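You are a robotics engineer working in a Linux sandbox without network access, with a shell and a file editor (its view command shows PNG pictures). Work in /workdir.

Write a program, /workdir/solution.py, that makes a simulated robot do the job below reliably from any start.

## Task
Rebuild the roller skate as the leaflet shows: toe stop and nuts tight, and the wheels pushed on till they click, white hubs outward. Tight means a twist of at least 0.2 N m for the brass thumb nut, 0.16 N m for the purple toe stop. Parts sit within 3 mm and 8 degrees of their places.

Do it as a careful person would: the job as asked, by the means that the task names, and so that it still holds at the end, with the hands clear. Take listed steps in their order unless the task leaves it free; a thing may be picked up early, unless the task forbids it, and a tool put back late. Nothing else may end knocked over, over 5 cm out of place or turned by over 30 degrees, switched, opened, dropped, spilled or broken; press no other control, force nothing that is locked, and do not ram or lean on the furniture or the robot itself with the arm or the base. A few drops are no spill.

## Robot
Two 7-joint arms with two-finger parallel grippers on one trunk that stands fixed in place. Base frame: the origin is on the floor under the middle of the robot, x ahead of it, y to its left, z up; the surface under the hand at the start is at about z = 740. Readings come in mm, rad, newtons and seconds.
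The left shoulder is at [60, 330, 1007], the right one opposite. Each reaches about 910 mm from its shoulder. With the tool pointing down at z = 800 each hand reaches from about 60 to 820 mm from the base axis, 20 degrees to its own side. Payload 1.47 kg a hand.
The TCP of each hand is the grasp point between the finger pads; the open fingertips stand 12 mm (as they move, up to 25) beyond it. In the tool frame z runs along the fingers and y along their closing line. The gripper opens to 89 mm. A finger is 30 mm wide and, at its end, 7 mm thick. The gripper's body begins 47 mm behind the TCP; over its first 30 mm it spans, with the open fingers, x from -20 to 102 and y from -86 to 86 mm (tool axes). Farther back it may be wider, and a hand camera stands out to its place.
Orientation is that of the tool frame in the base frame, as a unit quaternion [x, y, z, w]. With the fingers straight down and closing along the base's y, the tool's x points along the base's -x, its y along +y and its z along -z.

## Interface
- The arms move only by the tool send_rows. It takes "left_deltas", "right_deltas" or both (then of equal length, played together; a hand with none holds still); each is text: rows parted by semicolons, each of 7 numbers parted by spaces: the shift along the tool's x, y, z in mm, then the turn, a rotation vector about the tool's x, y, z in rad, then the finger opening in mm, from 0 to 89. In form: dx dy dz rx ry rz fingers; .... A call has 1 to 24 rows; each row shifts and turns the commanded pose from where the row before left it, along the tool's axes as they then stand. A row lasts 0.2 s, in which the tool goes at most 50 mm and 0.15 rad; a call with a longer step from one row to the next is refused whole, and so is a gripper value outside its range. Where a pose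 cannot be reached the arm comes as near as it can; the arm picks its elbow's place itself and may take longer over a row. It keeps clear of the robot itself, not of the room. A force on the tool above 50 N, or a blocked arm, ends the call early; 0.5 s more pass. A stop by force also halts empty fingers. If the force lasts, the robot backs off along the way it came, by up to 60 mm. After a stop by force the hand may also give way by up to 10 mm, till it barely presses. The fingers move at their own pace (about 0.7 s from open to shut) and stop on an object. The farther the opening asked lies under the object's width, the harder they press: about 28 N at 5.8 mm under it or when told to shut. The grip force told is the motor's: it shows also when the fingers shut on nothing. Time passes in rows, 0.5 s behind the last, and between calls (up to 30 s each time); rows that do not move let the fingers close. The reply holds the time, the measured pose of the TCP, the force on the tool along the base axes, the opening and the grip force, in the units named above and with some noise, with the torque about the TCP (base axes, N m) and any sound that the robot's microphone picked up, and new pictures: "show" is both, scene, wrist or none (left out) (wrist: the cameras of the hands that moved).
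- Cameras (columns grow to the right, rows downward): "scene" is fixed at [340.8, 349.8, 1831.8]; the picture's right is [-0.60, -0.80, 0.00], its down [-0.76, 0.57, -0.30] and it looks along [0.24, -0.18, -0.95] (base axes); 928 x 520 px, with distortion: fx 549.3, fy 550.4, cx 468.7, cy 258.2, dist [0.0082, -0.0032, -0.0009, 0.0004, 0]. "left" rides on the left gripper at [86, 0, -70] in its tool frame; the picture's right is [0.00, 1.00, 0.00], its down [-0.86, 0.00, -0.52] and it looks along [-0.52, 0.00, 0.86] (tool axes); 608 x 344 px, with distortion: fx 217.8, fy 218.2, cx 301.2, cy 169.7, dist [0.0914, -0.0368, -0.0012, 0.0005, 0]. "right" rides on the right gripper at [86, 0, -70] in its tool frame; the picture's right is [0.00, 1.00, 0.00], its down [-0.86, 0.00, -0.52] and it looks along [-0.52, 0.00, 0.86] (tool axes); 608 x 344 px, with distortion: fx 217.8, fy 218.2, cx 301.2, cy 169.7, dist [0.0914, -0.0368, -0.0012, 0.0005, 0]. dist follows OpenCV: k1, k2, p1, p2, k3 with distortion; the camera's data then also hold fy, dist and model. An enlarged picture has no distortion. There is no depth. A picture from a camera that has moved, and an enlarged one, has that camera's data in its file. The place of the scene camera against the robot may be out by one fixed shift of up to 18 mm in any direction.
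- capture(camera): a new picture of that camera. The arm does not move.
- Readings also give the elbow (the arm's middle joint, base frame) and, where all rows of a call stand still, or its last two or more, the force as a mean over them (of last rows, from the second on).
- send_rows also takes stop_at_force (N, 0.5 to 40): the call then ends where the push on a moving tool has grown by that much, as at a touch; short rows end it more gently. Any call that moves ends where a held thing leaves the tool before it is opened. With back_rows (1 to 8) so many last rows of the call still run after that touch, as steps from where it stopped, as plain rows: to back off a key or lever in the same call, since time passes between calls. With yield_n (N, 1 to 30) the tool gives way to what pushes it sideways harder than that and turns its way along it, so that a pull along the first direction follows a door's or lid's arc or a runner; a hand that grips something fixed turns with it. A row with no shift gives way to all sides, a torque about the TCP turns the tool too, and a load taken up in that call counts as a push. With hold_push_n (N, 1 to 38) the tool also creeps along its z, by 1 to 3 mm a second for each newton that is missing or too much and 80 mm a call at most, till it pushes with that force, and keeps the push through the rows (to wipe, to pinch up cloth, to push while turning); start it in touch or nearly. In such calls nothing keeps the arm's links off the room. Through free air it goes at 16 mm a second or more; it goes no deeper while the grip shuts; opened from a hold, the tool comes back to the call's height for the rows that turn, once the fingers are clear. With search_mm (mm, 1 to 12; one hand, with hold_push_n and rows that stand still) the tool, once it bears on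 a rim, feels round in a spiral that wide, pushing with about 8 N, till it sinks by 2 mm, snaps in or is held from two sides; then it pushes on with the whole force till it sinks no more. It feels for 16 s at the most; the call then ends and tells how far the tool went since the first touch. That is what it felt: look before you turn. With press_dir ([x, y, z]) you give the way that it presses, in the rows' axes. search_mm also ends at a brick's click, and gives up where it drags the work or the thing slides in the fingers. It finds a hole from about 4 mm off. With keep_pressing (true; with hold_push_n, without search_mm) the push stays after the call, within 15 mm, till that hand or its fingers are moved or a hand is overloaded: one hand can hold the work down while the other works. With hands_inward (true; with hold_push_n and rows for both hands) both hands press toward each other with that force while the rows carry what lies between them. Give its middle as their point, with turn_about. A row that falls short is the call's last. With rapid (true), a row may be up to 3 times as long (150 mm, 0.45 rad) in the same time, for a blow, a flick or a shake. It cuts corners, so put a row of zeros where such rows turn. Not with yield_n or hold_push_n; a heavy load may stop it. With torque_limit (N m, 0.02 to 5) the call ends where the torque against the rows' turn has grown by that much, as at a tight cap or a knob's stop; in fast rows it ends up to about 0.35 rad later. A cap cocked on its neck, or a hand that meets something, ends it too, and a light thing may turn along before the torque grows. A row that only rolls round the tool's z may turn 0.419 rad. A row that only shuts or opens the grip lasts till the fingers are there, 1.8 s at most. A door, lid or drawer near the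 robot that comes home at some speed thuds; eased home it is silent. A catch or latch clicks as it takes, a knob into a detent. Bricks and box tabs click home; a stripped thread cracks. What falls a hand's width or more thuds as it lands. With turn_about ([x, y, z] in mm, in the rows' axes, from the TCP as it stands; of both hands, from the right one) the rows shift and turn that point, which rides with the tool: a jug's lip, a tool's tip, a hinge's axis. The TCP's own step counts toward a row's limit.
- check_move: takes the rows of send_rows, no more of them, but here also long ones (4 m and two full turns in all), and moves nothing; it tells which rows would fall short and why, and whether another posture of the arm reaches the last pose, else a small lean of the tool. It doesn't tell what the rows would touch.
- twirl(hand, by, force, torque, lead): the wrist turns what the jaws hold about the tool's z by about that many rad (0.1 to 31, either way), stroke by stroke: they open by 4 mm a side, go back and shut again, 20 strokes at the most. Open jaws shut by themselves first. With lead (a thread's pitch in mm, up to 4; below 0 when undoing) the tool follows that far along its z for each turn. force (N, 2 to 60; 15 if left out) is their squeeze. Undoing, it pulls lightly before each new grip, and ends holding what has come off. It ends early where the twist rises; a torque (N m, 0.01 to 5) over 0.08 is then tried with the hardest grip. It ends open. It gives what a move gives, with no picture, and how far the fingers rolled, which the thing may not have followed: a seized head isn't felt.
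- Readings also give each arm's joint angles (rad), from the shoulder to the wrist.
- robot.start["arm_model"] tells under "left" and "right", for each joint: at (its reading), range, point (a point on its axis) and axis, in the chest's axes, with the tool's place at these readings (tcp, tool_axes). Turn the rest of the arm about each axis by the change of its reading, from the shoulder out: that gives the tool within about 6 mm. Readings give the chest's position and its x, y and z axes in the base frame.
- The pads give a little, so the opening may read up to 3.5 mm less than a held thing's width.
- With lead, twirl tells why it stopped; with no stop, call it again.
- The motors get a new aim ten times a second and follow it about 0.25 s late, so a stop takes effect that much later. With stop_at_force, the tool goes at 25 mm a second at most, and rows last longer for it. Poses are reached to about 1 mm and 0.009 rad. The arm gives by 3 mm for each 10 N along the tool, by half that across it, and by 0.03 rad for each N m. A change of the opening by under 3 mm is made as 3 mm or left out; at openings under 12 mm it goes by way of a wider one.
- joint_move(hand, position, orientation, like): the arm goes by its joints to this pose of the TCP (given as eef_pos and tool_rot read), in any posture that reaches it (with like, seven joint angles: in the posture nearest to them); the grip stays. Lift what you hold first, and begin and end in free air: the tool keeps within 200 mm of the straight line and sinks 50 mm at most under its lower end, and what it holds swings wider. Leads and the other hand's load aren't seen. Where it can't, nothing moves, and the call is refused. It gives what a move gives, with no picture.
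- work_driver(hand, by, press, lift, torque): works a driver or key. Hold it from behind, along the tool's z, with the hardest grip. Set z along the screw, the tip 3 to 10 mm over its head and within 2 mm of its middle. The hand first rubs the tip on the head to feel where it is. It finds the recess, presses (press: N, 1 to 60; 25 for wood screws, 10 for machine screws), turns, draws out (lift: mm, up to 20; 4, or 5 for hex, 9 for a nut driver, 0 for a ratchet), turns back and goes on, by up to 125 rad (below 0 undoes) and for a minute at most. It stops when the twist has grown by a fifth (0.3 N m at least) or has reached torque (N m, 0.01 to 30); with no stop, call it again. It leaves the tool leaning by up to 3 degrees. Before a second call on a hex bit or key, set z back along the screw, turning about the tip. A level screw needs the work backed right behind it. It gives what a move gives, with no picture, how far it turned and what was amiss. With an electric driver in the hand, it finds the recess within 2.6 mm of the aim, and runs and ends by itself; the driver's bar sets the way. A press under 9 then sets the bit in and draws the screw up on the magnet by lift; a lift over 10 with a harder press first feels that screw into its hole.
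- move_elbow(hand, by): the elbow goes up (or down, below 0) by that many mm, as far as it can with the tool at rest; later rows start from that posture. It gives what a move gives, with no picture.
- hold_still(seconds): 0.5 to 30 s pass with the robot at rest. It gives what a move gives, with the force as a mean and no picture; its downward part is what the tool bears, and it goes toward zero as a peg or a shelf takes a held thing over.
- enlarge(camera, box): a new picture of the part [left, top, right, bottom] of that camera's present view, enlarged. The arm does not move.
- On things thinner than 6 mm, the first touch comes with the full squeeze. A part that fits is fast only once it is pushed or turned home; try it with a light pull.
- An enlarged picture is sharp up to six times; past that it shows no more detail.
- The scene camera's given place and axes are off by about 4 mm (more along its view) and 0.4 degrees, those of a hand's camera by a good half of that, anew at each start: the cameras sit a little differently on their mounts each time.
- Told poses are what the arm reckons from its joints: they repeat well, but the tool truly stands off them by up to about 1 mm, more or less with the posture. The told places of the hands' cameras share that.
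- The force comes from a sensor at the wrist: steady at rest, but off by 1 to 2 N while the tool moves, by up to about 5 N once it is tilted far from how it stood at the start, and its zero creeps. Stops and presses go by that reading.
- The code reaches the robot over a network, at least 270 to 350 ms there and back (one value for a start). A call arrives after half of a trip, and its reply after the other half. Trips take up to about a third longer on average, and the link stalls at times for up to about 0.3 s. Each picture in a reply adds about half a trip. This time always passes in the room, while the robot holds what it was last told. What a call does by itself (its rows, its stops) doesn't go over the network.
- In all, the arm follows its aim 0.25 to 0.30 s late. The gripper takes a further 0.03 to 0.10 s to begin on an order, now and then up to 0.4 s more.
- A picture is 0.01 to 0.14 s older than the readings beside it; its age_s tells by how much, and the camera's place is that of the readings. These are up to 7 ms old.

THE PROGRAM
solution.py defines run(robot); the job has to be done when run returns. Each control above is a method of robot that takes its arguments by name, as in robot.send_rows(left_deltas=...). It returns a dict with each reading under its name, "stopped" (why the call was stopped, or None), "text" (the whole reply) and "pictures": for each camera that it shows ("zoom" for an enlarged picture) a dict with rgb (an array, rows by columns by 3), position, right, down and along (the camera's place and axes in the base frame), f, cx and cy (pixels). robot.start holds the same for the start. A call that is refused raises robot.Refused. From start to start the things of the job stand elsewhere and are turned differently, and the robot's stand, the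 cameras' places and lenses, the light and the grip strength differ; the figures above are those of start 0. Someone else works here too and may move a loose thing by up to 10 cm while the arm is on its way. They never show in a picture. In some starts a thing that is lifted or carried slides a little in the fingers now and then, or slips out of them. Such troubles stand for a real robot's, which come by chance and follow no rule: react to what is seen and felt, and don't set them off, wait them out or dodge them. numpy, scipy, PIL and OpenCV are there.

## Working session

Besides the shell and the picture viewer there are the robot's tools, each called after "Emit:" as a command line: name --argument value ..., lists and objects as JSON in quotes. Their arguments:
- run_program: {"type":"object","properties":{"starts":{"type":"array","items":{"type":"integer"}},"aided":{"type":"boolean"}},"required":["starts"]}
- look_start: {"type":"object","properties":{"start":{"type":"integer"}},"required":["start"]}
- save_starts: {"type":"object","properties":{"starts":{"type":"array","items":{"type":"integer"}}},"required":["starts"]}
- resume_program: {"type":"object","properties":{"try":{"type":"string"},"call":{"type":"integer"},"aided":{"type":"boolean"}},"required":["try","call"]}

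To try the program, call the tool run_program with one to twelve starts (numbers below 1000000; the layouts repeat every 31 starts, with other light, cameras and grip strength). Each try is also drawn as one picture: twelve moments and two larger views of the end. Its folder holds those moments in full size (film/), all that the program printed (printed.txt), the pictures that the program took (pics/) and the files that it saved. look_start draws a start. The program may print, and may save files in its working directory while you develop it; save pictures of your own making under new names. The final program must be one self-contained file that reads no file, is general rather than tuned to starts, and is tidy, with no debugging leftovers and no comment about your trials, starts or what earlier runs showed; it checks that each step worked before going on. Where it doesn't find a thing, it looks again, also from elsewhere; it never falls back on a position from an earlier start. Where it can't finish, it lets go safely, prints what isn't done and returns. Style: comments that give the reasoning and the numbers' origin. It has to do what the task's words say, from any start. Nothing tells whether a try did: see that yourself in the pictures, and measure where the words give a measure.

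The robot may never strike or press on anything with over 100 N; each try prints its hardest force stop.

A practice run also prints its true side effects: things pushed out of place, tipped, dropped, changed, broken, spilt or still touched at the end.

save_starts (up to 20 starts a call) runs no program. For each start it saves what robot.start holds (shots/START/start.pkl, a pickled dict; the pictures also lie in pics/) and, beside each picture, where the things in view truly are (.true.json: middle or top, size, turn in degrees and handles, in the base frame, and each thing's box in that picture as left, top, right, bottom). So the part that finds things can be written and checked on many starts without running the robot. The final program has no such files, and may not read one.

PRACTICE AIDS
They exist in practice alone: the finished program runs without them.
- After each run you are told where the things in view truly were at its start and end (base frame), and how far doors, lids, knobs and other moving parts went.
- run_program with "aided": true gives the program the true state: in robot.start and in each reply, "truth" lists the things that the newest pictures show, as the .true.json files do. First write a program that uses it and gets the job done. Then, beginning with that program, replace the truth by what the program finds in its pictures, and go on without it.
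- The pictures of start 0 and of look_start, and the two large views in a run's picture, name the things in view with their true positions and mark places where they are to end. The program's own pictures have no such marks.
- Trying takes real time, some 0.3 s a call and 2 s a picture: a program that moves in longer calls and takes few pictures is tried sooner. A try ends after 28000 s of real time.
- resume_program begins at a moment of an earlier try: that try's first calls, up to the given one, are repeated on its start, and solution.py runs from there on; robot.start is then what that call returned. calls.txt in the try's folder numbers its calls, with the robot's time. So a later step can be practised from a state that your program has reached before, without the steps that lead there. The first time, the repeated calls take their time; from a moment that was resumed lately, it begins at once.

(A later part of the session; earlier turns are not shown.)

```bash
cd /workdir/dev; cat models.py
```

```text
# ---------------------------------------------------------------- the kit
# Sizes are those of the kit's parts, measured with the hand cameras.

TABLE_Z = 740.0     # the task's height of the top; every grip and fit measures its own heights
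PLATE_HEIGHT = 160.0
BOARD_THICKNESS = 10.0

# Skate frame: the middle of the plate's top between the kingpins, x toward the heel, z up.
KINGPIN_X = {'front': -42.0, 'rear': 42.0}
SEAT_TOP, KINGPIN_TOP = 8.0, 58.0
STUD_X, BOSS_TOP, STUD_TOP = -111.0, 14.0, 26.0


def skate_shape():
    solids = [box((-121, 103), (-19.6, 19.6), (-3, 0)),
              post(10.7, 0, BOSS_TOP - 0.4, STUD_X), post(4, BOSS_TOP, STUD_TOP - 1.3, STUD_X),
              post(3, BOSS_TOP, STUD_TOP, STUD_X, drawn=False),
              # sole, boot and stand matter only as things to keep clear of
              post(44, -45, -4, -88, drawn=False), box((-88, 122), (-46, 46), (-45, -4), False),
              box((-108, 0), (-34, 34), (-62, -45), False), box((-50, 0), (-38, 38), (-95, -45), False),
              box((0, 122), (-47, 47), (-PLATE_HEIGHT, -45), False)]
    circles = [(STUD_X, 0, STUD_TOP, 3.0)]
    for x in KINGPIN_X.values():
        cup = x + math.copysign(36, x)
        solids += [post(12.2, 0, SEAT_TOP - 0.5, x), post(4.55, SEAT_TOP, 46, x),
                   post(4.87, 46, KINGPIN_TOP - 1.3, x), post(4, 46, KINGPIN_TOP, x, drawn=False),
                   post(8, 0, 13.8, cup)]
        circles += [(x, 0, KINGPIN_TOP, 4.0), (cup, 0, 13.8, 5.7)]
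    return Shape(solids, circles)


SKATE = skate_shape()


class Kind:
    """One sort of part. `width` is what the fingers span; `face` is a radius on which its colour shows.

    `ups` are the directions in its own frame that can point up as it lies about, the handiest first.
    """

    def __init__(self, name, shape, width, height, colour, face, ups=(Z, X)):
        self.name, self.shape, self.width, self.height = name, shape, width, height
        self.colour, self.face, self.ups = colour, face, unit(ups)
        self.skin = skin(shape.solids, 6)
        self.middle = self.skin.mean(0)

    def lying(self, up, at, yaw=0.0):
        """Its pose at rest on a level top at the point `at`."""
        return pose(at - (self.skin @ up).min() * Z, spin(yaw * Z) @ frame(up).T)

    def lies(self, at):
        """All its poses at rest there, close enough together that one of them fits."""
        yaws = np.radians(np.arange(0, 360, 6))
        return [self.lying(up, at, yaw) for up in self.ups for yaw in (yaws if self is TRUCK or abs(up[2]) < 1 else [0])]


def ring(name, height, radius, flat, chamfer, colour, drawn=True):
    """`flat` is the radius of its faces; over the height `chamfer` it widens from there to the full radius."""
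    end, bore = height / 2, 5.33
    shape = Shape([post(radius, chamfer - end, end - chamfer, drawn=drawn, bore=bore),
                   post(flat, -end, end, drawn=False, bore=bore)], [(0, 0, z, r) for z in (-end, end) for r in (bore, flat)])
    return Kind(name, shape, 2 * radius, height, colour, 9.0)


# Round parts have their origin in the middle and z along the hole: up on the skate, or outward for a wheel.
WASHER = ring('steel washer', 5.0, 13.4, 12.7, 0.75, 'steel')
ORANGE = ring('orange cushion', 12.0, 12.4, 11.95, 0.8, 'warm', 'outline')
BLUE = ring('blue cushion', 11.0, 12.35, 11.95, 0.9, 'blue', 'outline')
NUT = ring('brass thumb nut', 11.0, 13.2, 12.4, 1.2, 'warm')
TOE_STOP = Kind('toe stop', Shape([post(19, -4, 12.6), post(15.8, 0, 15.5, drawn=False),  # rubber, chamfer, cone
                                   post(19, -15.5, -4, taper=0.7)],
                                  [(0, 0, 15.5, 15.8), (0, 0, -15.5, 5.0)]),
                38.0, 31.0, 'purple', 12.0, (Z, X, -Z))
WHEEL = Kind('wheel', Shape([post(26.55, -12, 12), post(24.55, -15, 15, drawn=False)],  # tread, sides
                            [(0, 0, z, r) for z in (-15, 15) for r in (24.55, 16.6)] + [(0, 0, -15, 5.3)]),
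             54.0, 30.0, 'pink', 21.0, (X, Z, -Z))

# Truck frame: the middle of its ring, x toward the pivot, y along the axle.
AXLE_X, AXLE_Z, TUBE_END, AXLE_END = 24.0, 12.0, 35.5, 63.3
WHEEL_SEAT = 36.0
TRUCK = Kind('truck', Shape([post(14.58, -3, 3, bore=5.45),
                             rod(6.9, (AXLE_X, -TUBE_END, AXLE_Z), (AXLE_X, TUBE_END, AXLE_Z)),
                             rod(3.8, (AXLE_X, -AXLE_END, AXLE_Z), (AXLE_X, AXLE_END, AXLE_Z)),
                             box((22, 41), (-11, 11), (-2, 14), False), box((13, 24), (-8, 8), (-3, 4), False),
                             post(4, -27, 0, 36, drawn=False)], [(0, 0, s, 5.45) for s in (-3, 3)]),
             14.0, 6.0, 'steel', 10.0,
             # upright on its stand; off that it rests on pivot, ring and one axle end, on its block, or upside down
             (Z, (0.39, 0.43, 0.81), (0.39, -0.43, 0.81), -X, (0.38, 0, -0.92)))


def board_layout(side):
    """The parts on a board and the board itself, from its top under the blue cushion, x away from the wheels.

    side: +1 where the nut lies toward +y, -1 for the mirror image. Washers and the truck stand on raised pegs.
    """
    parts = [(kind, pose((0, side * y, z))) for kind, y, z in
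             ((WASHER, -110, 10.5), (ORANGE, -55, 6), (BLUE, 0, 5.5), (WASHER, 55, 10.5), (NUT, 113, 5.5))]
    parts.append((TRUCK, pose((-117, side * 68, 27.2))))
    parts += [(WHEEL, pose((-105, side * y, 30), frame(side * Y))) for y in (-113, -45)]
    solids = [box((-148, 38.5), (side * -143, side * 153), (-BOARD_THICKNESS, 0))]
    pegs = ((7, 8, 0, -110), (4, 17, 0, -110), (4, 12, 0, -55), (4, 12, 0, 0), (7, 8, 0, 55), (4, 17, 0, 55),
            (11, 24, -117, 68), (4, 35, -117, 68))
    solids += [post(radius, 0, top, x, side * y, drawn=False) for radius, top, x, y in pegs]
    solids += [box((x - 2.5, x + 2.5), (side * y - 21, side * y + 21), (0, 6), False)  # the wheels' rails
               for x in (-120, -90) for y in (-113, -45)]
    return parts, Shape(solids)


# ---------------------------------------------------------------- the hand
# Tool frame. The figures are the task's, with the outline filled in from pictures of the hand.

OPEN = 89.0


def fingertip(gap):
    """How far the fingertips stand beyond the TCP: they swing on 55 mm links, from 12 mm (open) to 25."""
    return math.sqrt(55 ** 2 - (gap / 2 - 9) ** 2) - 30


def finger_solids(gap, pad=0.0):
    g, tip = gap / 2, fingertip(gap)
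    return [box((-half - pad, half + pad), (s * (g + y0 - pad), s * (g + y1 + pad)), (tip + z0, tip + z1 + pad))
            for s in (-1, 1) for half, y0, y1, z0, z1 in
            ((15, 0, 7.5, -38, 0), (15, 5, 14, -42, -12), (12, 2, 25, -57, -36), (10, 10, 52, -100, -52))]


HAND_BODY = [box((-20, 20), (-45, 45), (-77, -47)), box((-32, 32), (-50, 50), (-135, -77)),
             post(44, -290, -135), box((-62, -30), (-18, 18), (-118, -72)),
             box((72, 103), (-15, 15), (-98, -64)), rod(7, (30, 0, -120), (86, 0, -80))]


def pads_shape(gap):
    """The fingertips as the hand's own camera sees them: a rubber pad on a plate."""
    g, tip = gap / 2, fingertip(gap)
    return Shape([box((-15, 15), (s * (g + y0), s * (g + y1)), (tip - 70, tip + z1))
                  for s in (-1, 1) for y0, y1, z1 in ((0, 2, -1.0), (2.2, 7.6, -0.15))])


# ---------------------------------------------------------------- finding things

# Hue from and to (degrees), saturation from and to, brightness from and to.
COLOURS = {'pink': (325, 363, 0.45, 1, 0.15, 1), 'purple': (268, 322, 0.3, 1, 0.1, 1),
           'blue': (195, 250, 0.3, 1, 0.1, 1), 'orange': (12, 30, 0.7, 1, 0.25, 1),
           'wood': (26, 46, 0.4, 0.85, 0.2, 1), 'steel': (0, 360, 0, 0.55, 0.1, 1),
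           'warm': (5, 70, 0.25, 1, 0.1, 1)}  # orange and brass as they look in any light; their sizes differ


def has_colour(rgb, name):
    hsv = cv2.cvtColor(np.atleast_2d(rgb).reshape(1, -1, 3).astype(np.float32) / 255, cv2.COLOR_RGB2HSV)
    h, s, v = hsv[0].T
    h0, h1, s0, s1, v0, v1 = COLOURS[name]
    return (((h - h0) % 360 <= h1 - h0) & (s >= s0) & (s <= s1) & (v >= v0) & (v <= v1)).reshape(np.shape(rgb)[:-1])


def colours_at(view, points):
    """The picture's colours where these points are; black outside it."""
    uv = view.project(points).astype(np.float32)
    flat = uv.reshape(-1, uv.shape[-2], 2) if uv.ndim > 2 else uv[None]
    return cv2.remap(view.rgb, flat[..., 0], flat[..., 1], cv2.INTER_LINEAR).reshape(uv.shape[:-1] + (3,))


def blobs(view, colour, z, least, most):
    """Patches of a colour whose area at the height z lies between the two (mm²): their middles at that height."""
    mask = cv2.morphologyEx(has_colour(view.rgb, colour).astype(np.uint8), cv2.MORPH_CLOSE, np.ones((3, 3)))
    _, _, stats, middles = cv2.connectedComponentsWithStats(mask)
    found = [(stat[cv2.CC_STAT_AREA], view.on_level(uv, z)) for stat, uv in zip(stats[1:], middles[1:]) if stat[4] > 4]
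    found = [(area * view.pixel_size(p) ** 2, p) for area, p in found if np.hypot(*p[:2]) < 1150]
    return [p for area, p in sorted(found, key=lambda f: -f[0]) if least < area < most]


def spot_boards(view):
    """Boards in a picture as (score, pose, side): from each blue patch, the turn that puts the rest in place."""
    z = TABLE_Z + BOARD_THICKNESS
    yaws = np.radians(np.arange(0, 360, 2))
    turns = Rotation.from_rotvec(yaws[:, None] * Z).as_matrix()
    patch = np.array([(x, y, 0) for x in (-8, 0, 8) for y in (-8, 0, 8)])
    signs = [('pink', 0.25, patch + (-105, -113, 35)), ('pink', 0.25, patch + (-105, -45, 35)),
             ('orange', 0.25, patch + (0, -55, 12)),
             ('wood', 0.25, np.array([(x, y, 0) for x in (-45, 28) for y in (-125, -60, 20, 85, 140)]))]
    found = []
    for blue in blobs(view, 'blue', z + BLUE.height, 150, 900)[:8]:
        origin = np.r_[blue[:2], z]
        for side in (-1, 1):
            score = sum(weight * has_colour(colours_at(view, origin + (points * (1, side, 1)) @ turns.transpose(0, 2, 1)),
                                            colour).mean(1) for colour, weight, points in signs)
            score = sum(np.roll(score, k) for k in range(-2, 3)) / 5
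            found.append((float(score.max()), pose(origin, turns[score.argmax()]), side))
    return sorted((f for f in found if f[0] > 0.55), key=lambda f: -f[0])


def in_sight(view, kind, T, screens):
    """Whether the picture has the part's colour at T, in a place that the solids `screens` leave open."""
    points = circle(T[:3, 3], frame(T[:3, 3] - view.eye), kind.face, 4)[0]
    shown = has_colour(colours_at(view, points), kind.colour)
    return shown.mean() > 0.3 and not covered(view.eye, points, screens)


def white_side_out(view, T):
    """A wheel's pose with z toward its white hub, if the camera sees enough of one side to tell."""
    side = math.copysign(1, (view.eye - T[:3, 3]) @ T[:3, 2])
    face = T[:3, 3] + side * WHEEL.height / 2 * T[:3, 2]
    if side * unit(view.eye - face) @ T[:3, 2] < 0.2:
        return T
    hub, tyre = (np.median(colours_at(view, circle(face, T[:3, :3], r, 1)[0]), 0) for r in (12, WHEEL.face))
    print('  hub', side, round(side * unit(view.eye - face) @ T[:3, 2], 2), hub, tyre)  #D
    is_white = hub[1] > 0.5 * tyre[0]  # a white hub is about as green as the pink beside it is red, a black one a fifth
    return T if is_white == (side > 0) else T @ pose(R=spin(math.pi * X))
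```

```bash
cd /workdir/dev; cat arm.py
```

```text
# ---------------------------------------------------------------- the arms

OUT_OF_REACH = 'out of reach'  # the reply's words for a row that fell short


class Trouble(Exception):
    """A step that did not work out, but may be tried again."""


class Defeat(Exception):
    """What ends the job."""


class Chain:
    """An arm's joints as robot.start gives them. It works on whole stacks of postures at once."""

    def __init__(self, start, name):
        model = start['arm_model'][name]
        chest = pose(start['chest position'], np.transpose(start['chest axes']))
        self.rest = np.array(model['at'])
        self.low, self.high = np.transpose(model['range'])
        self.points = apply(chest, model['point'])
        self.axes = unit(np.array(model['axis']) @ chest[:3, :3].T)
        self.tool = chest @ pose(model['tcp'], spin(rotvec_of(np.transpose(model['tool_axes']))))
        self.shoulder = self.points[0]
        self.length = np.linalg.norm(self.points[[3, 4]] - self.points[[1, 3]], axis=1).sum()

    def forward(self, q):
        """The tool's poses, and each joint's point and axis."""
        T, points, axes = np.tile(np.eye(4), (len(q), 1, 1)), [], []
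        for point, axis, angles in zip(self.points, self.axes, (q - self.rest).T):
            points.append(T[:, :3, :3] @ point + T[:, :3, 3])
            axes.append(T[:, :3, :3] @ axis)
            link = np.tile(np.eye(4), (len(q), 1, 1))
            link[:, :3, :3] = Rotation.from_rotvec(angles[:, None] * axis).as_matrix()
            link[:, :3, 3] = point - link[:, :3, :3] @ point
            T = T @ link
        return T @ self.tool, np.stack(points, 1), np.stack(axes, 1)

    def solve(self, targets):
        """Elbow-up postures for these tool poses, and by how many mm each misses."""
        out = targets[:, :3, 3] - 200 * targets[:, :3, 2] - self.shoulder
        q = np.tile([0, 0.2, 0, 1.6, 0, 1.0, 0], (len(targets), 1))
        q[:, 0] = np.arctan2(out[:, 1], out[:, 0]) * np.sign(self.axes[0, 2])
        T, _, axes = self.forward(q)
        between = T[:, :3, :3].transpose(0, 2, 1) @ targets[:, :3, :3]
        roll = np.arctan2(between[:, 1, 0] - between[:, 0, 1], between[:, 0, 0] + between[:, 1, 1])
        q[:, 6] = roll * np.sign(axes[0, 6] @ T[0, :3, 2])
        for pull in np.r_[np.full(22, 0.15), np.zeros(8)]:
            T, points, axes = self.forward(q)
            error = np.c_[(targets[:, :3, 3] - T[:, :3, 3]) / 300,
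                          rotvec_of(targets[:, :3, :3] @ T[:, :3, :3].transpose(0, 2, 1))]
            Jt = np.concatenate([np.cross(axes, T[:, None, :3, 3] - points) / 300, axes], 2)
            J = Jt.transpose(0, 2, 1)
            untwist = -pull * q * (0, 0, 1, 0, 1, 0, 0)  # the spare freedom keeps upper arm and forearm untwisted
            rest = error[..., None] - J @ untwist[..., None]
            step = untwist + (Jt @ np.linalg.solve(J @ Jt + 2e-3 * np.eye(6), rest))[..., 0]
            step *= np.minimum(1, 0.4 / np.maximum(np.abs(step).max(1, keepdims=True), 1e-9))
            q = np.clip(q + step, self.low, self.high)
        return q, 300 * np.linalg.norm(error, axis=1)


class Arm:
    """One arm with its gripper and camera. T is the measured pose of the tool, `aim` the commanded one."""

    def __init__(self, robot, name):
        self.robot, self.name = robot, name
        self.chain = Chain(robot.start, name)
        self.clicks = 0
        self.read(robot.start)
        self.aim, self.opening = self.T, OPEN
        self.lens = robot.start['pictures'][name]
        self.mount = self.told_mount = inverse(self.T) @ camera_of(self.lens)

    def read(self, reply):
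        own = {key[len(self.name) + 1:]: value for key, value in reply.items() if key.startswith(self.name)}
        self.T = pose(own['eef_pos'], Rotation.from_quat(own['tool_rot']).as_matrix())
        self.joints, self.gap = np.array(own['joint angles']), own['finger_gap']
        self.force, self.torque = np.array(own['wrist_force']), np.array(own['torque'])
        self.stopped = reply['stopped'] or (OUT_OF_REACH if OUT_OF_REACH in reply['text'] else None)
        self.clicks += any(text.startswith('heard') and ('snap' in text or 'click' in text)
                           for text in reply['text'].splitlines())
        trace(self, reply)  #D

    def send(self, rows, **options):
        text = '; '.join(' '.join(f'{n:.4f}' for n in (*row, self.opening)) for row in rows)
        self.read(self.robot.send_rows(**{f'{self.name}_deltas': text}, **options))

    def move(self, *poses, step=40.0, turn=0.13, rest=True, **options):
        """Commands the tool through these poses in straight lines; returns why it stopped early, if it did."""
        rows, aim = [], self.aim
        for first, last in zip((aim,) + poses, poses):
            shift, rotvec = last[:3, 3] - first[:3, 3], rotvec_of(last[:3, :3] @ first[:3, :3].T)
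            n = max(1, math.ceil(max(np.linalg.norm(shift) / step, np.linalg.norm(rotvec) / turn)))
            for k in range(1, n + 1):
                row = inverse(aim) @ pose(first[:3, 3] + shift * k / n, spin(rotvec * k / n) @ first[:3, :3])
                # The robot rounds rows to 0.1 mm; rounding here lets the next row make up for it.
                rows.append(np.r_[row[:3, 3].round(1), rotvec_of(row[:3, :3]).round(4)])
                aim = aim @ pose(rows[-1][:3], spin(rows[-1][3:]))
        if rest and (np.linalg.norm(rows[-1][:3]) > 12 or np.linalg.norm(rows[-1][3:]) > 0.15):
            rows += [np.zeros(6)] * 2  # after a fast row the arm needs 0.9 s to come to rest
        for first in range(0, len(rows), 24):
            self.send(rows[first:first + 24], **options)
            if self.stopped:
                break
        self.aim = self.T if self.stopped else aim
        return self.stopped

    def press(self, direction, rows, **options):
        """Goes along `direction`, at 3 mm a row, till it pushes with 6 N; eases off and returns where it got."""
        free = self.force
        self.send([np.zeros(6)] * rows, hold_push_n=6, press_dir=(direction @ self.T[:3, :3]).tolist(), **options)
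        reached = self.T
        self.ease(free)
        return reached

    def ease(self, free):
        """Gives way till the force reads as it did in free air, so that the hand won't spring when it lets go."""
        for _ in range(5):
            self.aim, load = self.T, self.force - free
            if np.linalg.norm(load) < 2.5:
                return
            self.move(shifted(self.aim, 0.4 * load), rest=False)
        self.aim = self.T

    def swing(self, T):
        """Goes by the joints, which also untwists the arm."""
        like = self.chain.solve(T[None])[0][0]
        try:
            self.read(self.robot.joint_move(hand=self.name, position=T[:3, 3].tolist(), like=like.tolist(),
                                            orientation=Rotation.from_matrix(T[:3, :3]).as_quat().tolist()))
            self.aim = self.T if self.stopped else T
        except self.robot.Refused as refusal:
            print('REFUSED', refusal)  #D
            self.move(T)  # both ends are high up, so the straight way is free too

    def fingers(self, opening):
        self.opening = opening
        self.send([np.zeros(6)])

    def view_from(self, T, picture=None):
        """The hand's camera with the tool at T; without a picture it serves to tell what would be seen."""
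        return View(picture or self.lens, T @ self.mount, [s.moved(T) for s in finger_solids(self.gap, 0.8)])

    def look(self, points=None):
        """A new picture of the hand's camera, enlarged so as just to hold these points if any are given."""
        if points is None:
            picture = self.robot.capture(camera=self.name)['pictures'][self.name]
        else:
            picture = enlarged(self.robot, self.name, self.view_from(self.T), points)
        self.T = camera_of(picture) @ inverse(self.told_mount)  # the arm creeps by up to 1 mm after a move
        return self.view_from(self.T, picture)

    def find_camera(self):
        """The camera sits a few mm off its told place; its own fingertips, which are known, show by how much."""
        self.fingers(44)
        shape, tip = pads_shape(self.gap), fingertip(self.gap)
        view = self.look(apply(self.T, [(x, y, tip + z) for x in (-19, 19) for y in (-35, 35) for z in (-20, 5)]))
        view.screens, along = [], view.axes[2]
        starts = [search(shape, shifted(self.T, depth * along), view, 7, across=along)[0][1] for depth in range(-6, 7, 3)]
        score, T = best_fit(shape, starts, [view], (3, 3, 3, FIXED, FIXED, FIXED), pull=10)
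        print('calib', self.name, round(score, 2), (self.T[:3, 3] - T[:3, 3]) @ self.T[:3, :3]); save_fit('pads', view, [(shape, T)])  #D
        if score > 0.35:
            self.mount = inverse(T) @ self.T @ self.mount
        return score > 0.35


def enlarged(robot, camera, view, points):
    uv = view.project(points)
    low, high = uv.min(0), uv.max(0)
    half = view.size / 2 * np.clip(((high - low) / view.size).max(), 1 / 6, 1)  # sharp up to six times
    middle = np.clip((low + high) / 2, half, view.size - half)
    corners = np.r_[middle - half, middle + half]
    return robot.enlarge(camera=camera, box=[int(n) for n in corners])['pictures']['zoom']


def around(point, radius):
    """The corners of an octahedron: enough to frame a ball in a picture."""
    return point + radius * np.r_[np.eye(3), -np.eye(3)]
```

```bash
cd /workdir/dev; cat plan.py
```

```text
# ---------------------------------------------------------------- grips and places

def tilted(azimuth, tilt):
    """Fingers down, then leaning by `tilt` toward the camera's side, which lies along `azimuth`."""
    return spin(azimuth * Z) @ np.diag([1.0, -1, -1]) @ spin(tilt * Y)


def rim_grips(kind, low):
    """Grips across a part that lies flat, with the fingers' lowest corner `low` mm over its underside.

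    A grip is (cost, the tool's pose in the part's frame). Leaning gives the reach that the far kingpin
    needs, and at about 40 degrees the camera looks straight down on the part.
    """
    grips = []
    for tilt in range(0, 51, 10):
        R = tilted(0, rad(tilt))
        corner = np.array([tilt / 7.5 - 6, 0, low - kind.height / 2])
        grips.append((((tilt - 38) / 25) ** 2, pose(corner - R @ (-15, 0, fingertip(kind.width)), R)))
    return grips


def tread_grips():
    """Across the tread from the white side, so that the push runs through the middle of the pads."""
    return [(((tilt - 55) / 40) ** 2, pose(-4 * R[:, 2], R))
            for tilt in (45, 55, 65, 77, 90) for R in [tilted(0, -rad(tilt))]]


def tube_grips(leans, rolls, depth):
    """On either end of the truck's tube, where the fingers pass its block and ring, their tips `depth` past the axle."""
    grips = []
    for end, lean, roll in itertools.product((-1, 1), leans, rolls):
        R = spin(rad(roll) * Y) @ tilted(-end * math.pi / 2, rad(lean))
        at = np.array([AXLE_X, end * (26.2 + depth / 3 + min(abs(lean), 20) * depth / 72), AXLE_Z])
        cost = ((lean - 10) / 30) ** 2 + (roll / 35) ** 2
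        grips.append((cost, pose(at - (fingertip(TRUCK.width) - depth) * R[:, 2], R)))
    return grips


def all_round_grips(kind):
    """Across a round part, a little past its axis, from every side: for one that has toppled."""
    return [(3.0, pose((5 * abs(R[0, 2]) - fingertip(kind.width)) * R[:, 2], R))
            for tilt in range(-180, 180, 10) for R in [tilted(0, rad(tilt))]]


# A washer stands free on its peg and overhangs its seat, so the fingers may reach below it. The others
# lie on the board and come to lie on something wider. The toe stop's cone ends 11.5 mm up.
GRIPS = {WASHER: rim_grips(WASHER, -2.5), ORANGE: rim_grips(ORANGE, 2.7), BLUE: rim_grips(BLUE, 2.7),
         NUT: rim_grips(NUT, 2.7), TOE_STOP: rim_grips(TOE_STOP, 12), WHEEL: tread_grips(),
         TRUCK: tube_grips(range(-10, 31, 10), range(-40, 41, 10), 16)}
# For parts that have been moved or dropped.
MORE_GRIPS = {kind: grips + all_round_grips(kind) for kind, grips in GRIPS.items()}
MORE_GRIPS[WASHER] += rim_grips(WASHER, 1.2)
MORE_GRIPS[TRUCK] = [(cost + 12 / depth, grip) for depth in (7, 14)
                     for cost, grip in tube_grips(range(-20, 41, 20), range(-180, 180, 15), depth)]
TURN_STEP = rad(10)
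TURNS = [pose(R=spin(k * TURN_STEP * Z)) for k in range(36)]
# The twist (N m) is the task's. Pitch, length and the twist's growth once snug (N m a radian) are measured.
Thread = collections.namedtuple('Thread', 'twist pitch length stiffness')
THREADS = {NUT: Thread(0.2, 1.5, 8.7, 0.4), TOE_STOP: Thread(0.16, 1.8, 7.3, 2.0)}
SPREAD = 20.0   # how much wider than a part the fingers come at it
LET_GO = 11.0   # and how much wider they leave it, where there is less room


def drawn_back(kind, T):
    """The shift that frees open fingers at T. One of them may lie under a truck's tube; else they just rise."""
    return -20 * T[:3, 2] * (kind is TRUCK)


def turns_of(kind):
    """The turns about its own axis that leave a part as it was."""
    return TURNS[:1] if kind is TRUCK else TURNS


class Part:
    """T is None while the part is in a hand or missing; it is then looked for from `near` outward."""

    def __init__(self, kind, T):
        self.kind, self.T, self.near, self.home, self.slot = kind, T, T[:3, 3], T, None

    def solids(self):
        return self.kind.shape.placed(self.T)


class Slot:
    """A part's place on its `host` (the skate, or the truck in another slot), and the pin it slides onto.

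    T is the seated part's pose on the host; it comes in along its own z and meets the pin `entry` mm before.
    """

    def __init__(self, name, kind, T, entry, host=None):
        self.name, self.kind, self.T, self.entry, self.host = f'{name} {kind.name}'.strip(), kind, T, entry, host
        self.part, self.fast = None, False  # fast: felt to be tight, or heard to click
        radius, flat = {TOE_STOP: (4.0, 3.0), WHEEL: (3.8, 3.0)}.get(kind, (4.87, 4.0))
        end = entry - kind.height / 2
        self.pin = Shape([post(radius, end - 11, end - 1.3), post(flat, end - 2, end, drawn=False)], [(0, 0, end, flat)])
        self.pin_end = np.array([0, 0, end])


def leaflet():
    """The slots in the leaflet's order. Within a step the far one comes first, while the way to it is free."""
    slots = [Slot('', TOE_STOP, pose((STUD_X, 0, BOSS_TOP + TOE_STOP.height / 2)), STUD_TOP - BOSS_TOP)]
    z = SEAT_TOP
    for layer, kind in (('lower ', WASHER), ('', ORANGE), ('', TRUCK), ('', BLUE), ('upper ', WASHER), ('', NUT)):
        for end, yaw in (('rear', 0), ('front', math.pi)):  # both pivots point away from the skate's middle
            slots.append(Slot(layer + end, kind, pose((KINGPIN_X[end], 0, z + kind.height / 2), spin(yaw * Z)),
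                              KINGPIN_TOP - z))
        z += kind.height
    for truck in [s for s in slots if s.kind is TRUCK]:
        for side in (1, -1):
            T = pose((AXLE_X, side * (WHEEL_SEAT + WHEEL.height / 2), AXLE_Z), frame(side * Y))
            hand = 'left' if side * truck.T[1, 1] > 0 else 'right'
            slots.append(Slot(f'{truck.name.split()[0]} {hand}', WHEEL, T, AXLE_END - WHEEL_SEAT, truck))
    return slots


def hand_points(narrow, wide):
    """Points on the hand with its fingers at two openings, and the room that each of them needs.

    Errors are about 1 mm at the fingertips and grow toward the wrist, whose outline is known less well.
    """
    points = np.concatenate([skin(finger_solids(narrow)[::4], 7), skin(finger_solids(wide)[::4], 7),
                             skin(finger_solids(wide), 16), skin(HAND_BODY, 24)])
    return points, 1 + 0.06 * np.maximum(fingertip(wide) - 15 - points[:, 2], 0)


class Planner:
    """Rates tool poses for one arm among the given solids: the lower the better, inf if impossible."""

    def __init__(self, arm, solids, outward):
        self.arm, self.solids, self.outward = arm, solids, outward
        reach = np.array([np.abs(s.T[:3, :3]) @ s.half for s in solids])
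        middles = np.array([s.T[:3, 3] for s in solids])
        self.lows, self.highs = middles - reach, middles + reach

    def strain(self, poses):
        """The cost of reaching each pose, and the elbow's and the wrist's place there."""
        chain = self.arm.chain
        q, miss = chain.solve(poses)
        joints = chain.forward(q)[1]
        spare = chain.length - np.linalg.norm(joints[:, 4] - chain.shoulder, axis=1)
        room = np.minimum(q - chain.low, chain.high - q).min(1)
        # The robot stalls when less than about 10 mm of stretch are left, and may flip a wrist that is straight.
        cost = (30 / np.maximum(spare, 1)) ** 2 + (0.25 / np.maximum(room, 0.01)) ** 2
        cost += 0.04 / (q[:, 5] ** 2 + 0.03) + 0.2 * (q[:, [2, 4]] ** 2).sum(1)
        return np.where((miss < 1) & (spare > 15) & (room > 0.12), cost, np.inf), joints[:, 3:5]

    def crowding(self, T, limbs, hand, way):
        """The cost of how near the hand comes to things at T, and on the way there (a list of shifts)."""
        local, needs = hand
        points = apply(T, local)
        # What stands behind the kit (the leaflet, leaning back) is not measured: keep out of there if possible.
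        beyond = ((points - T[:3, 3]) @ (self.outward - 0.4 * Z)).max()
        radii, needs = np.r_[np.zeros(len(local)), np.full(5, 65)], np.r_[needs, np.full(5, 12)]
        points, ample = np.r_[points, np.linspace(*limbs, 5)], (radii + 4 * needs)[:, None]
        room = 4.0  # in units of the need; more than this counts as ample
        for shift in way:
            # Only points that come near a solid's bounding box are worth measuring.
            lows, highs = points + shift - ample, points + shift + ample
            for k in np.flatnonzero(((self.lows < highs.max(0)) & (self.highs > lows.min(0))).all(1)):
                near = np.flatnonzero(lows[:, 2] < self.highs[k, 2])
                near = near[((lows[near] < self.highs[k]) & (highs[near] > self.lows[k])).all(1)]
                if len(near):
                    room = min(room, ((self.solids[k].distance(points[near] + shift) - radii[near]) / needs[near]).min())
                if room <= 1:
                    return np.inf
        return 3 / room ** 2 + max(0, beyond - 35) / 25

    def room_for(self, points):
        """How far these points are from the nearest solid, if that is under 10 mm."""
        near = ((self.lows < points.max(0) + 10) & (self.highs > points.min(0) - 10)).all(1)
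        return min((self.solids[k].distance(points).min() for k in np.flatnonzero(near)), default=10.0)

    def best(self, kind, poses, hand, way, extra=0.0):
        """For each row of poses the cheapest one, as (cost, its index). `way` must be free; its end in reach."""
        flat = poses.reshape(-1, 4, 4)
        costs, limbs = self.strain(flat)
        costs += 0.3 * self.strain(flat + pose(way[-1]) - np.eye(4))[0]
        found = []
        for row, row_costs, row_limbs in zip(poses, costs.reshape(len(poses), -1) + extra, limbs.reshape(len(poses), -1, 2, 3)):
            best = (np.inf, 0)
            for k in row_costs.argsort():
                if row_costs[k] + 0.8 >= best[0]:
                    break
                shifts = [np.zeros(3)] * (kind is TRUCK) + [drawn_back(kind, row[k]) + shift for shift in way]
                best = min(best, (row_costs[k] + self.crowding(row[k], row_limbs[k], hand, shifts), k))
            found.append(best)
        return found

    def widest(self, poses, hand, way):
        """For each row of poses round a thread the longest free arc, as (cost, its first index, its angle)."""
        costs, limbs = self.strain(poses.reshape(-1, 4, 4))
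        found = []
        for row, row_costs, row_limbs in zip(poses, costs.reshape(len(poses), -1), limbs.reshape(len(poses), -1, 2, 3)):
            middle = row_costs.argmin()
            ends = []
            for direction in (1, -1):
                n = -1
                while n < 10:  # 100 degrees either way: the last joint then stays well inside its range
                    k = (middle + direction * (n + 1)) % len(row)
                    if row_costs[k] > 1.2 or self.crowding(row[k], row_limbs[k], hand, way) > 3:
                        break
                    n += 1
                ends.append(n)
            arc, within = sum(ends) * TURN_STEP, (middle + np.arange(-ends[1], ends[0] + 1)) % len(row)
            found.append((6 / arc + 4 * row_costs[within].mean(), within[-1], arc) if arc > 0.8 else (np.inf, 0, 0.0))
        return found
```

```bash
cd /workdir/dev; sed -n 1,300p job.py
```

```text
# ---------------------------------------------------------------- the bench

class Bench:
    """What stands where on the table, and how the arms get about over it."""

    def __init__(self, robot):
        self.robot = robot
        self.arms = [Arm(robot, 'left'), Arm(robot, 'right')]
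        self.busy = None        # the arm that is over the work
        self.skate = None       # its pose
        self.boards = []        # their poses
        self.fixtures = [box((-2000, 2000), (-2000, 2000), (0, TABLE_Z))]
        self.parts = []

    def over_pins(self):
        return self.skate[2, 3] + KINGPIN_TOP

    def top_under(self, point):
        on_board = any(s.distance(np.r_[point[:2], TABLE_Z + 1]) < 0 for s in self.fixtures)
        return TABLE_Z + BOARD_THICKNESS * on_board

    def assembly(self):
        """The solids of the skate and of the parts on it."""
        return SKATE.placed(self.skate) + [s for part in self.parts if part.slot for s in part.solids()]

    def high(self):
        """A height of the TCP from which a joint move, which may sink 50 mm, clears the kingpins."""
        return self.over_pins() + 85

    def rise(self, arm):
        """Straight up, and at the end a little inward, for reach."""
        inward = unit((arm.chain.shoulder - arm.aim[:3, 3]) * (1, 1, 0))
        for slanted in (45, 400):  # slanted all the way if the arm is stretched already
            up = self.high() - arm.aim[2, 3]
            first = shifted(arm.aim, max(up - slanted, 0) * Z)
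            if up < 3 or not arm.move(first, shifted(first, min(up, slanted) * (Z + 0.6 * inward)), rest=False):
                return

    def park(self, arm, aside=45):
        """Out of the other arm's way: as high as at the start, and some degrees to its own side of the skate."""
        azimuth = bearing(self.skate[:3, 3] - arm.chain.shoulder) + math.copysign(rad(aside), arm.chain.shoulder[1])
        at = arm.chain.shoulder + 420 * spin(azimuth * Z)[:, 0]
        arm.swing(pose((at[0], at[1], TABLE_Z + 370), tilted(azimuth, 0.5)))

    def use(self, arm):
        """Lifts the arm that worked last, and parks it if it is the other one's turn."""
        if self.busy:
            self.rise(self.busy)
            if self.busy is not arm:
                self.park(self.busy)
        self.busy = arm

    def overlook(self, point):
        """Brings the nearer hand's camera high above the point, leaning so as to look past the fingers."""
        arm = min(self.arms, key=lambda a: np.linalg.norm(point - a.chain.shoulder))
        self.use(arm)
        way = (point - arm.chain.shoulder) * (1, 1, 0)
        R = tilted(bearing(way), 0.45)
        at = arm.chain.shoulder + unit(way) * min(np.linalg.norm(way), 700) - R @ arm.mount[:3, 3]
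        arm.swing(pose((at[0], at[1], self.high()), R))
        if arm.opening < OPEN:
            arm.fingers(OPEN)
        return arm

    # ------------------------------------------------------------ finding the kit

    def survey(self):
        """Finds boards and toe stop roughly by their colours, then measures everything from close above."""
        views = [View(picture) for picture in self.robot.start['pictures'].values()]
        spots = [spot for view in views for spot in spot_boards(view)]
        for aside in (45, 25, 60):  # the arms hide things, so all three cameras look again with the arms elsewhere
            self.skate = self.between(spots)
            for arm in self.arms:
                self.park(arm, aside)
            views += [View(self.robot.capture(camera=name)['pictures'][name]) for name in ('scene', 'left', 'right')]
            spots += [spot for view in views[-3:] for spot in spot_boards(view)]
            if {side for _, _, side in spots} == {-1, 1}:
                break
        for arm in self.arms:
            arm.find_camera()
        self.skate = self.between(spots)
        self.find_skate()
        for side in (1, -1):
            self.find_board([T for _, T, s in sorted(spots, key=lambda spot: -spot[0]) if s == side], side)
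        purple = [p for view in views for p in blobs(view, 'purple', TABLE_Z + 20, 600, 2500)]
        toe_stop = Part(TOE_STOP, pose(min(purple, key=lambda p: np.linalg.norm(p - self.skate[:3, 3]),
                                           default=self.skate[:3, 3])))
        self.parts.append(toe_stop)
        self.hunt(toe_stop)

    def between(self, spots):
        """Where to look for the skate first: between the boards, or else a board's length beside the one."""
        best = {side: T for _, T, side in sorted(spots, key=lambda spot: spot[0])}
        points = [apply(T, (0, -300 * side * (len(best) == 1), 0)) for side, T in best.items()]
        points = points or [arm.T[:3, 3] + 300 * X for arm in self.arms]
        return pose(np.r_[np.mean(points, 0)[:2], TABLE_Z + PLATE_HEIGHT])

    def find_skate(self):
        first = self.skate[:3, 3]
        across = np.cross(Z, unit(first * (1, 1, 0)))
        for aside in (0, 120, -120, 240, -240):
            point = first + aside * across
            arm = self.overlook(point)
            guesses = [pose(point, spin(yaw * Z)) for yaw in np.radians(np.arange(0, 360, 4))]
            _, T = recognise(SKATE, guesses, [arm.look()], 140, (4, 4, 3, 0.002, 0.002, 0.05))
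            views = [arm.look(around(apply(T, (x, 0, 25)), 75)) for x in (-65, 55)]
            score, T = best_fit(SKATE, [shifted(T, h * Z) for h in (-3, 0, 3)], views, (3, 3, 3, 0.002, 0.002, 0.02))
            print('skate', round(score, 2), T[:3, 3], deg(T)); [save_fit('skate', v, [(SKATE, T)], f'{score:.2f}') for v in views]  #D
            if score > 0.45:
                self.skate = T
                return
        raise Defeat('the skate is not to be seen')

    def find_board(self, spots, side):
        """Fits a board with all that is on it; a part that is not where it should be shows when it is taken."""
        parts, board = board_layout(side)
        whole = Shape(board.solids + [s for kind, T in parts for s in kind.shape.placed(T)])
        for spot in spots[:4]:
            # From beyond the wheels the camera sees their hubs as well.
            arm = self.overlook(apply(spot, (-55, side * 60, 0)))
            view = arm.look(apply(spot, [(x, side * y, 0) for x in (-175, 65) for y in (-170, 180)]))
            guesses = [turned(spot, yaw * Z, spot[:3, 3]) for yaw in np.radians(np.arange(-10, 11, 1.5))]
            score, T = recognise(whole, guesses, [view], 40, (4, 4, 0.3, FIXED, FIXED, 0.03))
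            print('board', side, round(score, 2), T[:3, 3], deg(T)); save_fit('board', view, [(whole, T)], f'{score:.2f}')  #D
            if score > 0.35:
                self.boards.append(T)
                self.fixtures += board.placed(T)
                self.parts += [Part(kind, white_side_out(view, T @ P) if kind is WHEEL else T @ P) for kind, P in parts]
                return
        raise Defeat('a board of parts is not to be seen')

    def hunt(self, part, pins=()):
        """Finds a loose part however it lies, on the table, the skate's plate or one of the given pins' seats."""
        part.T, level = None, TABLE_Z + BOARD_THICKNESS
        # A look covers 300 mm and more, so that these overlap and see behind the skate for each other.
        points = [np.r_[apply(self.skate, (x, y, 0))[:2], level] for x in (-170, 30) for y in range(-450, 451, 180)]
        points += [np.r_[part.near[:2], level], self.skate[:3, 3], *pins]
        score, T = 0.0, None
        for point in sorted(points, key=lambda p: np.linalg.norm((p - part.near) * (1, 1, 0.5))):
            score, T = max((score, T), self.pick_out(part.kind, point), key=lambda found: found[0])
            if score > 0.55:  # a board's edges and pegs can imitate a part up to about 0.5
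                break
        if score < 0.38:
            raise Defeat(f'a {part.kind.name} is not to be found')
        part.T, part.near = T, T[:3, 3]

    def pick_out(self, kind, point):
        """The likeliest stray part of this kind round the point as (support, pose), from one wide and two enlarged looks."""
        arm, screens = self.overlook(point), self.assembly()
        view = arm.look(around(point, 150))
        others = [p.T[:3, 3] for p in self.parts if p.T is not None]

        def stray(T):
            return all(np.linalg.norm((T[:3, 3] - p) * (1, 1, 0.3)) > 15 for p in others) and in_sight(view, kind, T, screens)
        score, T = recognise(kind.shape, kind.lies(point), [view], 220, (3, 3, 3, 0.1, 0.1, 0.1), 6, stray)
        print('  stray', kind.name, point, round(score, 2), T is not None and (T[:3, 3], T[:3, 2])); save_fit('stray ' + kind.name, view, [(kind.shape, T)] if score else [], f'{score:.2f}')  #D
        if score < 0.3:
            return 0.0, None

        # How it lies shows only when enlarged. Most likely it rests on a top whose height is known.
        middle = apply(T, kind.middle)
        along = (middle - view.eye) / (middle[2] - view.eye[2])
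        top = self.top_under(middle) if point[2] < TABLE_Z + 50 else point[2]
        lies = [(L, apply(L, kind.middle)) for L in kind.lies(top * Z)]
        lies = [shifted(L, view.eye + (at[2] - view.eye[2]) * along - at) for L, at in lies]
        outline = around(middle, 20 + np.linalg.norm(kind.skin - kind.middle, axis=1).max())
        views = [arm.look(outline)]
        level = (3, 3, 0.5) + (0.1 if kind is TRUCK else 0.01,) * 2 + (0.1,)
        _, T = recognise(kind.shape, lies, views, 12, level, 3, stray)
        if T is None:
            return 0.0, None

        # Step aside where the skate is not in the way: along a level hole, to see a wheel's hub, and rather inward.
        over, inward = np.r_[middle[:2], view.eye[2]], unit((arm.chain.shoulder - middle) * (1, 1, 0))
        aside = max((turn[:3, 0] for turn in TURNS), key=lambda d: abs(d @ T[:3, 2]) + 0.5 * d @ inward
                    - 2 * covered(over + 150 * d, middle + 0.5 * (outline - middle), screens))
        arm.move(shifted(arm.aim, over + 150 * aside - view.eye))
        views.append(arm.look(outline))
        score, T = recognise(kind.shape, lies, views, 12, level, 3, stray, screens=screens)
        free = best_fit(kind.shape, [shifted(T, h * along) for h in range(0, 31, 5)], views, (3, 3, 5, 0.2, 0.2, 0.2),
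                        screens, pull=12)
        print('  two looks', round(score, 2), T[:3, 3], T[:3, 2], 'free', round(free[0], 2), free[1][:3, 3], free[1][:3, 2]); [save_fit('stray2 ' + kind.name, v, [(kind.shape, T)], f'{score:.2f}') for v in views]  #D
        if free[0] > score + 0.08:  # it leans on something, or stands on a peg
            score, T = free
        return score, white_side_out(views[1], T) if kind is WHEEL else upright(kind, T)


def upright(kind, T):
    """Washers, cushions and nuts are alike on both sides, so whichever is up counts as their top."""
    return T @ pose(R=spin(math.pi * X)) if len(kind.ups) == 2 and T[2, 2] < 0 else T


# ---------------------------------------------------------------- the job

Plan = collections.namedtuple('Plan', 'cost arm grip pick place arc')


class Job(Bench):
    def __init__(self, robot):
        super().__init__(robot)
        self.slots = leaflet()
        self.holding = None     # the part in the busy hand, and its pose in the tool's frame
        self.failed = []        # the plans that went wrong for the present slot

    # ------------------------------------------------------------ planning

    def seat(self, slot):
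        """The pose of a part that sits in the slot."""
        if slot.host is None:
            return self.skate @ slot.T
        return (slot.host.part.T if slot.host.part else self.seat(slot.host)) @ slot.T

    def planner(self, arm, up_to=None, without=None):
        """A planner among all that is known; the slots `up_to` this one count as filled."""
        solids = self.fixtures + SKATE.placed(self.skate)
        solids += [s for part in self.parts if part.T is not None and part is not without for s in part.solids()]
        for slot in self.slots[:self.slots.index(up_to) + 1] if up_to else ():
            solids += [] if slot.part else slot.kind.shape.placed(self.seat(slot))
        return Planner(arm, solids, self.skate[:3, 0])

    def picks(self, arm, part, grips):
        """For each grip, the cost of taking the part so and the part's pose that goes with it."""
        kind = part.kind
        stands = [part.T @ turn for turn in turns_of(kind)]
        poses = np.array([[T @ grip for T in stands] for _, grip in grips])
        way = [h * Z for h in np.linspace(0, self.over_pins() + 50 - part.T[2, 3], 7)]
        found = self.planner(arm).best(kind, poses, hand_points(kind.width + 6, kind.width + SPREAD), way)
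        return [(own + cost + 2 * sum(plan.arm is arm and plan.grip is grip for plan in self.failed), stands[k])
                for (own, grip), (cost, k) in zip(grips, found)]

    def places(self, arm, slot, grips):
        """For each grip, the cost of fitting the part so, its turn in the slot, and the arc of a screwing stroke."""
        kind, seat, planner = slot.kind, self.seat(slot), self.planner(arm, slot)
        turns = turns_of(kind)
        poses = np.array([[seat @ turn @ grip for turn in turns] for _, grip in grips])
        hand = hand_points(kind.width + 6, kind.width + LET_GO)
        if kind in THREADS:
            up = THREADS[kind].length * Z
            return [(cost, turns[k], arc) for cost, k, arc in planner.widest(poses + pose(up) - np.eye(4), hand, [-up])]
        way = [h * seat[:3, 2] for h in np.linspace(0, slot.entry + 15, 3)]
        if kind is WHEEL:
            way += [way[-1] + h * Z for h in (30, 65)]
        return [(cost, turns[k], 0.0) for cost, k in planner.best(kind, poses, hand, way)]

    def choose(self, slot, grips):
        """The part for this slot and its plan, such that the like parts still suit the like slots."""
        parts = [p for p in self.parts if p.kind is slot.kind and not p.slot]
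        slots = [s for s in self.slots if s.kind is slot.kind and not s.part]
        picks = {arm: [self.picks(arm, part, grips) for part in parts] for arm in self.arms}
        places = {arm: [self.places(arm, s, grips) for s in slots] for arm in self.arms}
        plans = [[min((Plan(pick[0] + place[0], arm, grip, pick[1], *place[1:]) for arm in self.arms
                       for (_, grip), pick, place in zip(grips, picks[arm][i], places[arm][j])),
                      key=lambda plan: plan.cost) for j in range(len(slots))] for i in range(len(parts))]
        costs = np.minimum([[plan.cost for plan in row] for row in plans], 1e3)
        costs[:, 0] *= 1.01  # between equals the present slot gets the easier part
        i = linear_sum_assignment(costs.T)[1][0]
        return parts[i], plans[i][0]

    def rests(self, arm, part, grips):
        """For each grip, the cost of laying the part down in a free place and a handy way up, and its pose there."""
        kind, planner = part.kind, self.planner(arm, without=part)
        if kind is WHEEL:  # back onto a pair of rails, either way round
            rests = [(0, shifted(p.home @ pose(R=spin(flip * X)) @ turn, 2 * Z))
                     for p in self.parts if p.kind is WHEEL for flip in (0, math.pi) for turn in TURNS]
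        else:  # on the free strip along a board's middle, from a little above
            rests = [(8 * rank + drop / 3, kind.lying(up, apply(board, (-48, y, drop)), yaw))
                     for rank, up in enumerate(kind.ups) for board in self.boards for y in (-70, 70) for drop in (2, 9)
                     for yaw in bearing(board[:3, 0]) + np.radians(np.arange(0, 360, 30))]
        rests = [(cost, T) for cost, T in rests if planner.room_for(apply(T, kind.skin)) > 1]
        if not rests:
            return [(np.inf, None)] * len(grips)
        poses = np.array([[T @ grip for _, T in rests] for _, grip in grips])
        way = [h * Z for h in np.linspace(0, 200, 5)]
        found = planner.best(kind, poses, hand_points(kind.width + 6, kind.width + LET_GO), way, [cost for cost, _ in rests])
        return [(cost, rests[k][1]) for cost, k in found]

    # ------------------------------------------------------------ taking and carrying

    def take(self, part, plan):
        """Looks at the part from close above, where it may have been moved from just now, and grips it."""
        arm, kind = plan.arm, part.kind
        outline, tips = apply(plan.pick, kind.skin), skin(finger_solids(kind.width), 30)

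        def way_in(grip, room):
            """From where the fingertips are `room` over the part and over the tallest one, a wheel on a board."""
            back = shifted(grip, drawn_back(kind, grip))
            up = max(TABLE_Z + 68, outline[:, 2].max()) + room - apply(back, tips)[:, 2].min()
            return shifted(back, max(up, 0) * Z), back, grip
        self.use(arm)
        part.T, above = None, way_in(plan.pick @ plan.grip, 10)[0]
        arm.swing(shifted(above, (self.high() - above[2, 3]) * Z))
        arm.opening = kind.width + SPREAD
        arm.move(above)
        view = arm.look(np.concatenate([outline + 10 * d for d in (X, -X, Y, -Y)]))
        guesses = [T for _, T in search(kind.shape, plan.pick, view, 12, count=2)]
        yaw = 0.05 if abs(plan.pick[2, 2]) < 0.9 or kind is TRUCK else FIXED
        score, T = best_fit(kind.shape, guesses, [view], (3, 3, 1.5, FIXED, FIXED, yaw))
        print('  pick', kind.name, round(score, 2), T is not None and (T[:3, 3], T[:3, 3] - plan.pick[:3, 3], deg(T @ inverse(plan.pick)))); save_fit('pick ' + kind.name, view, [(kind.shape, T)] if score else [], f'{score:.2f}')  #D
```

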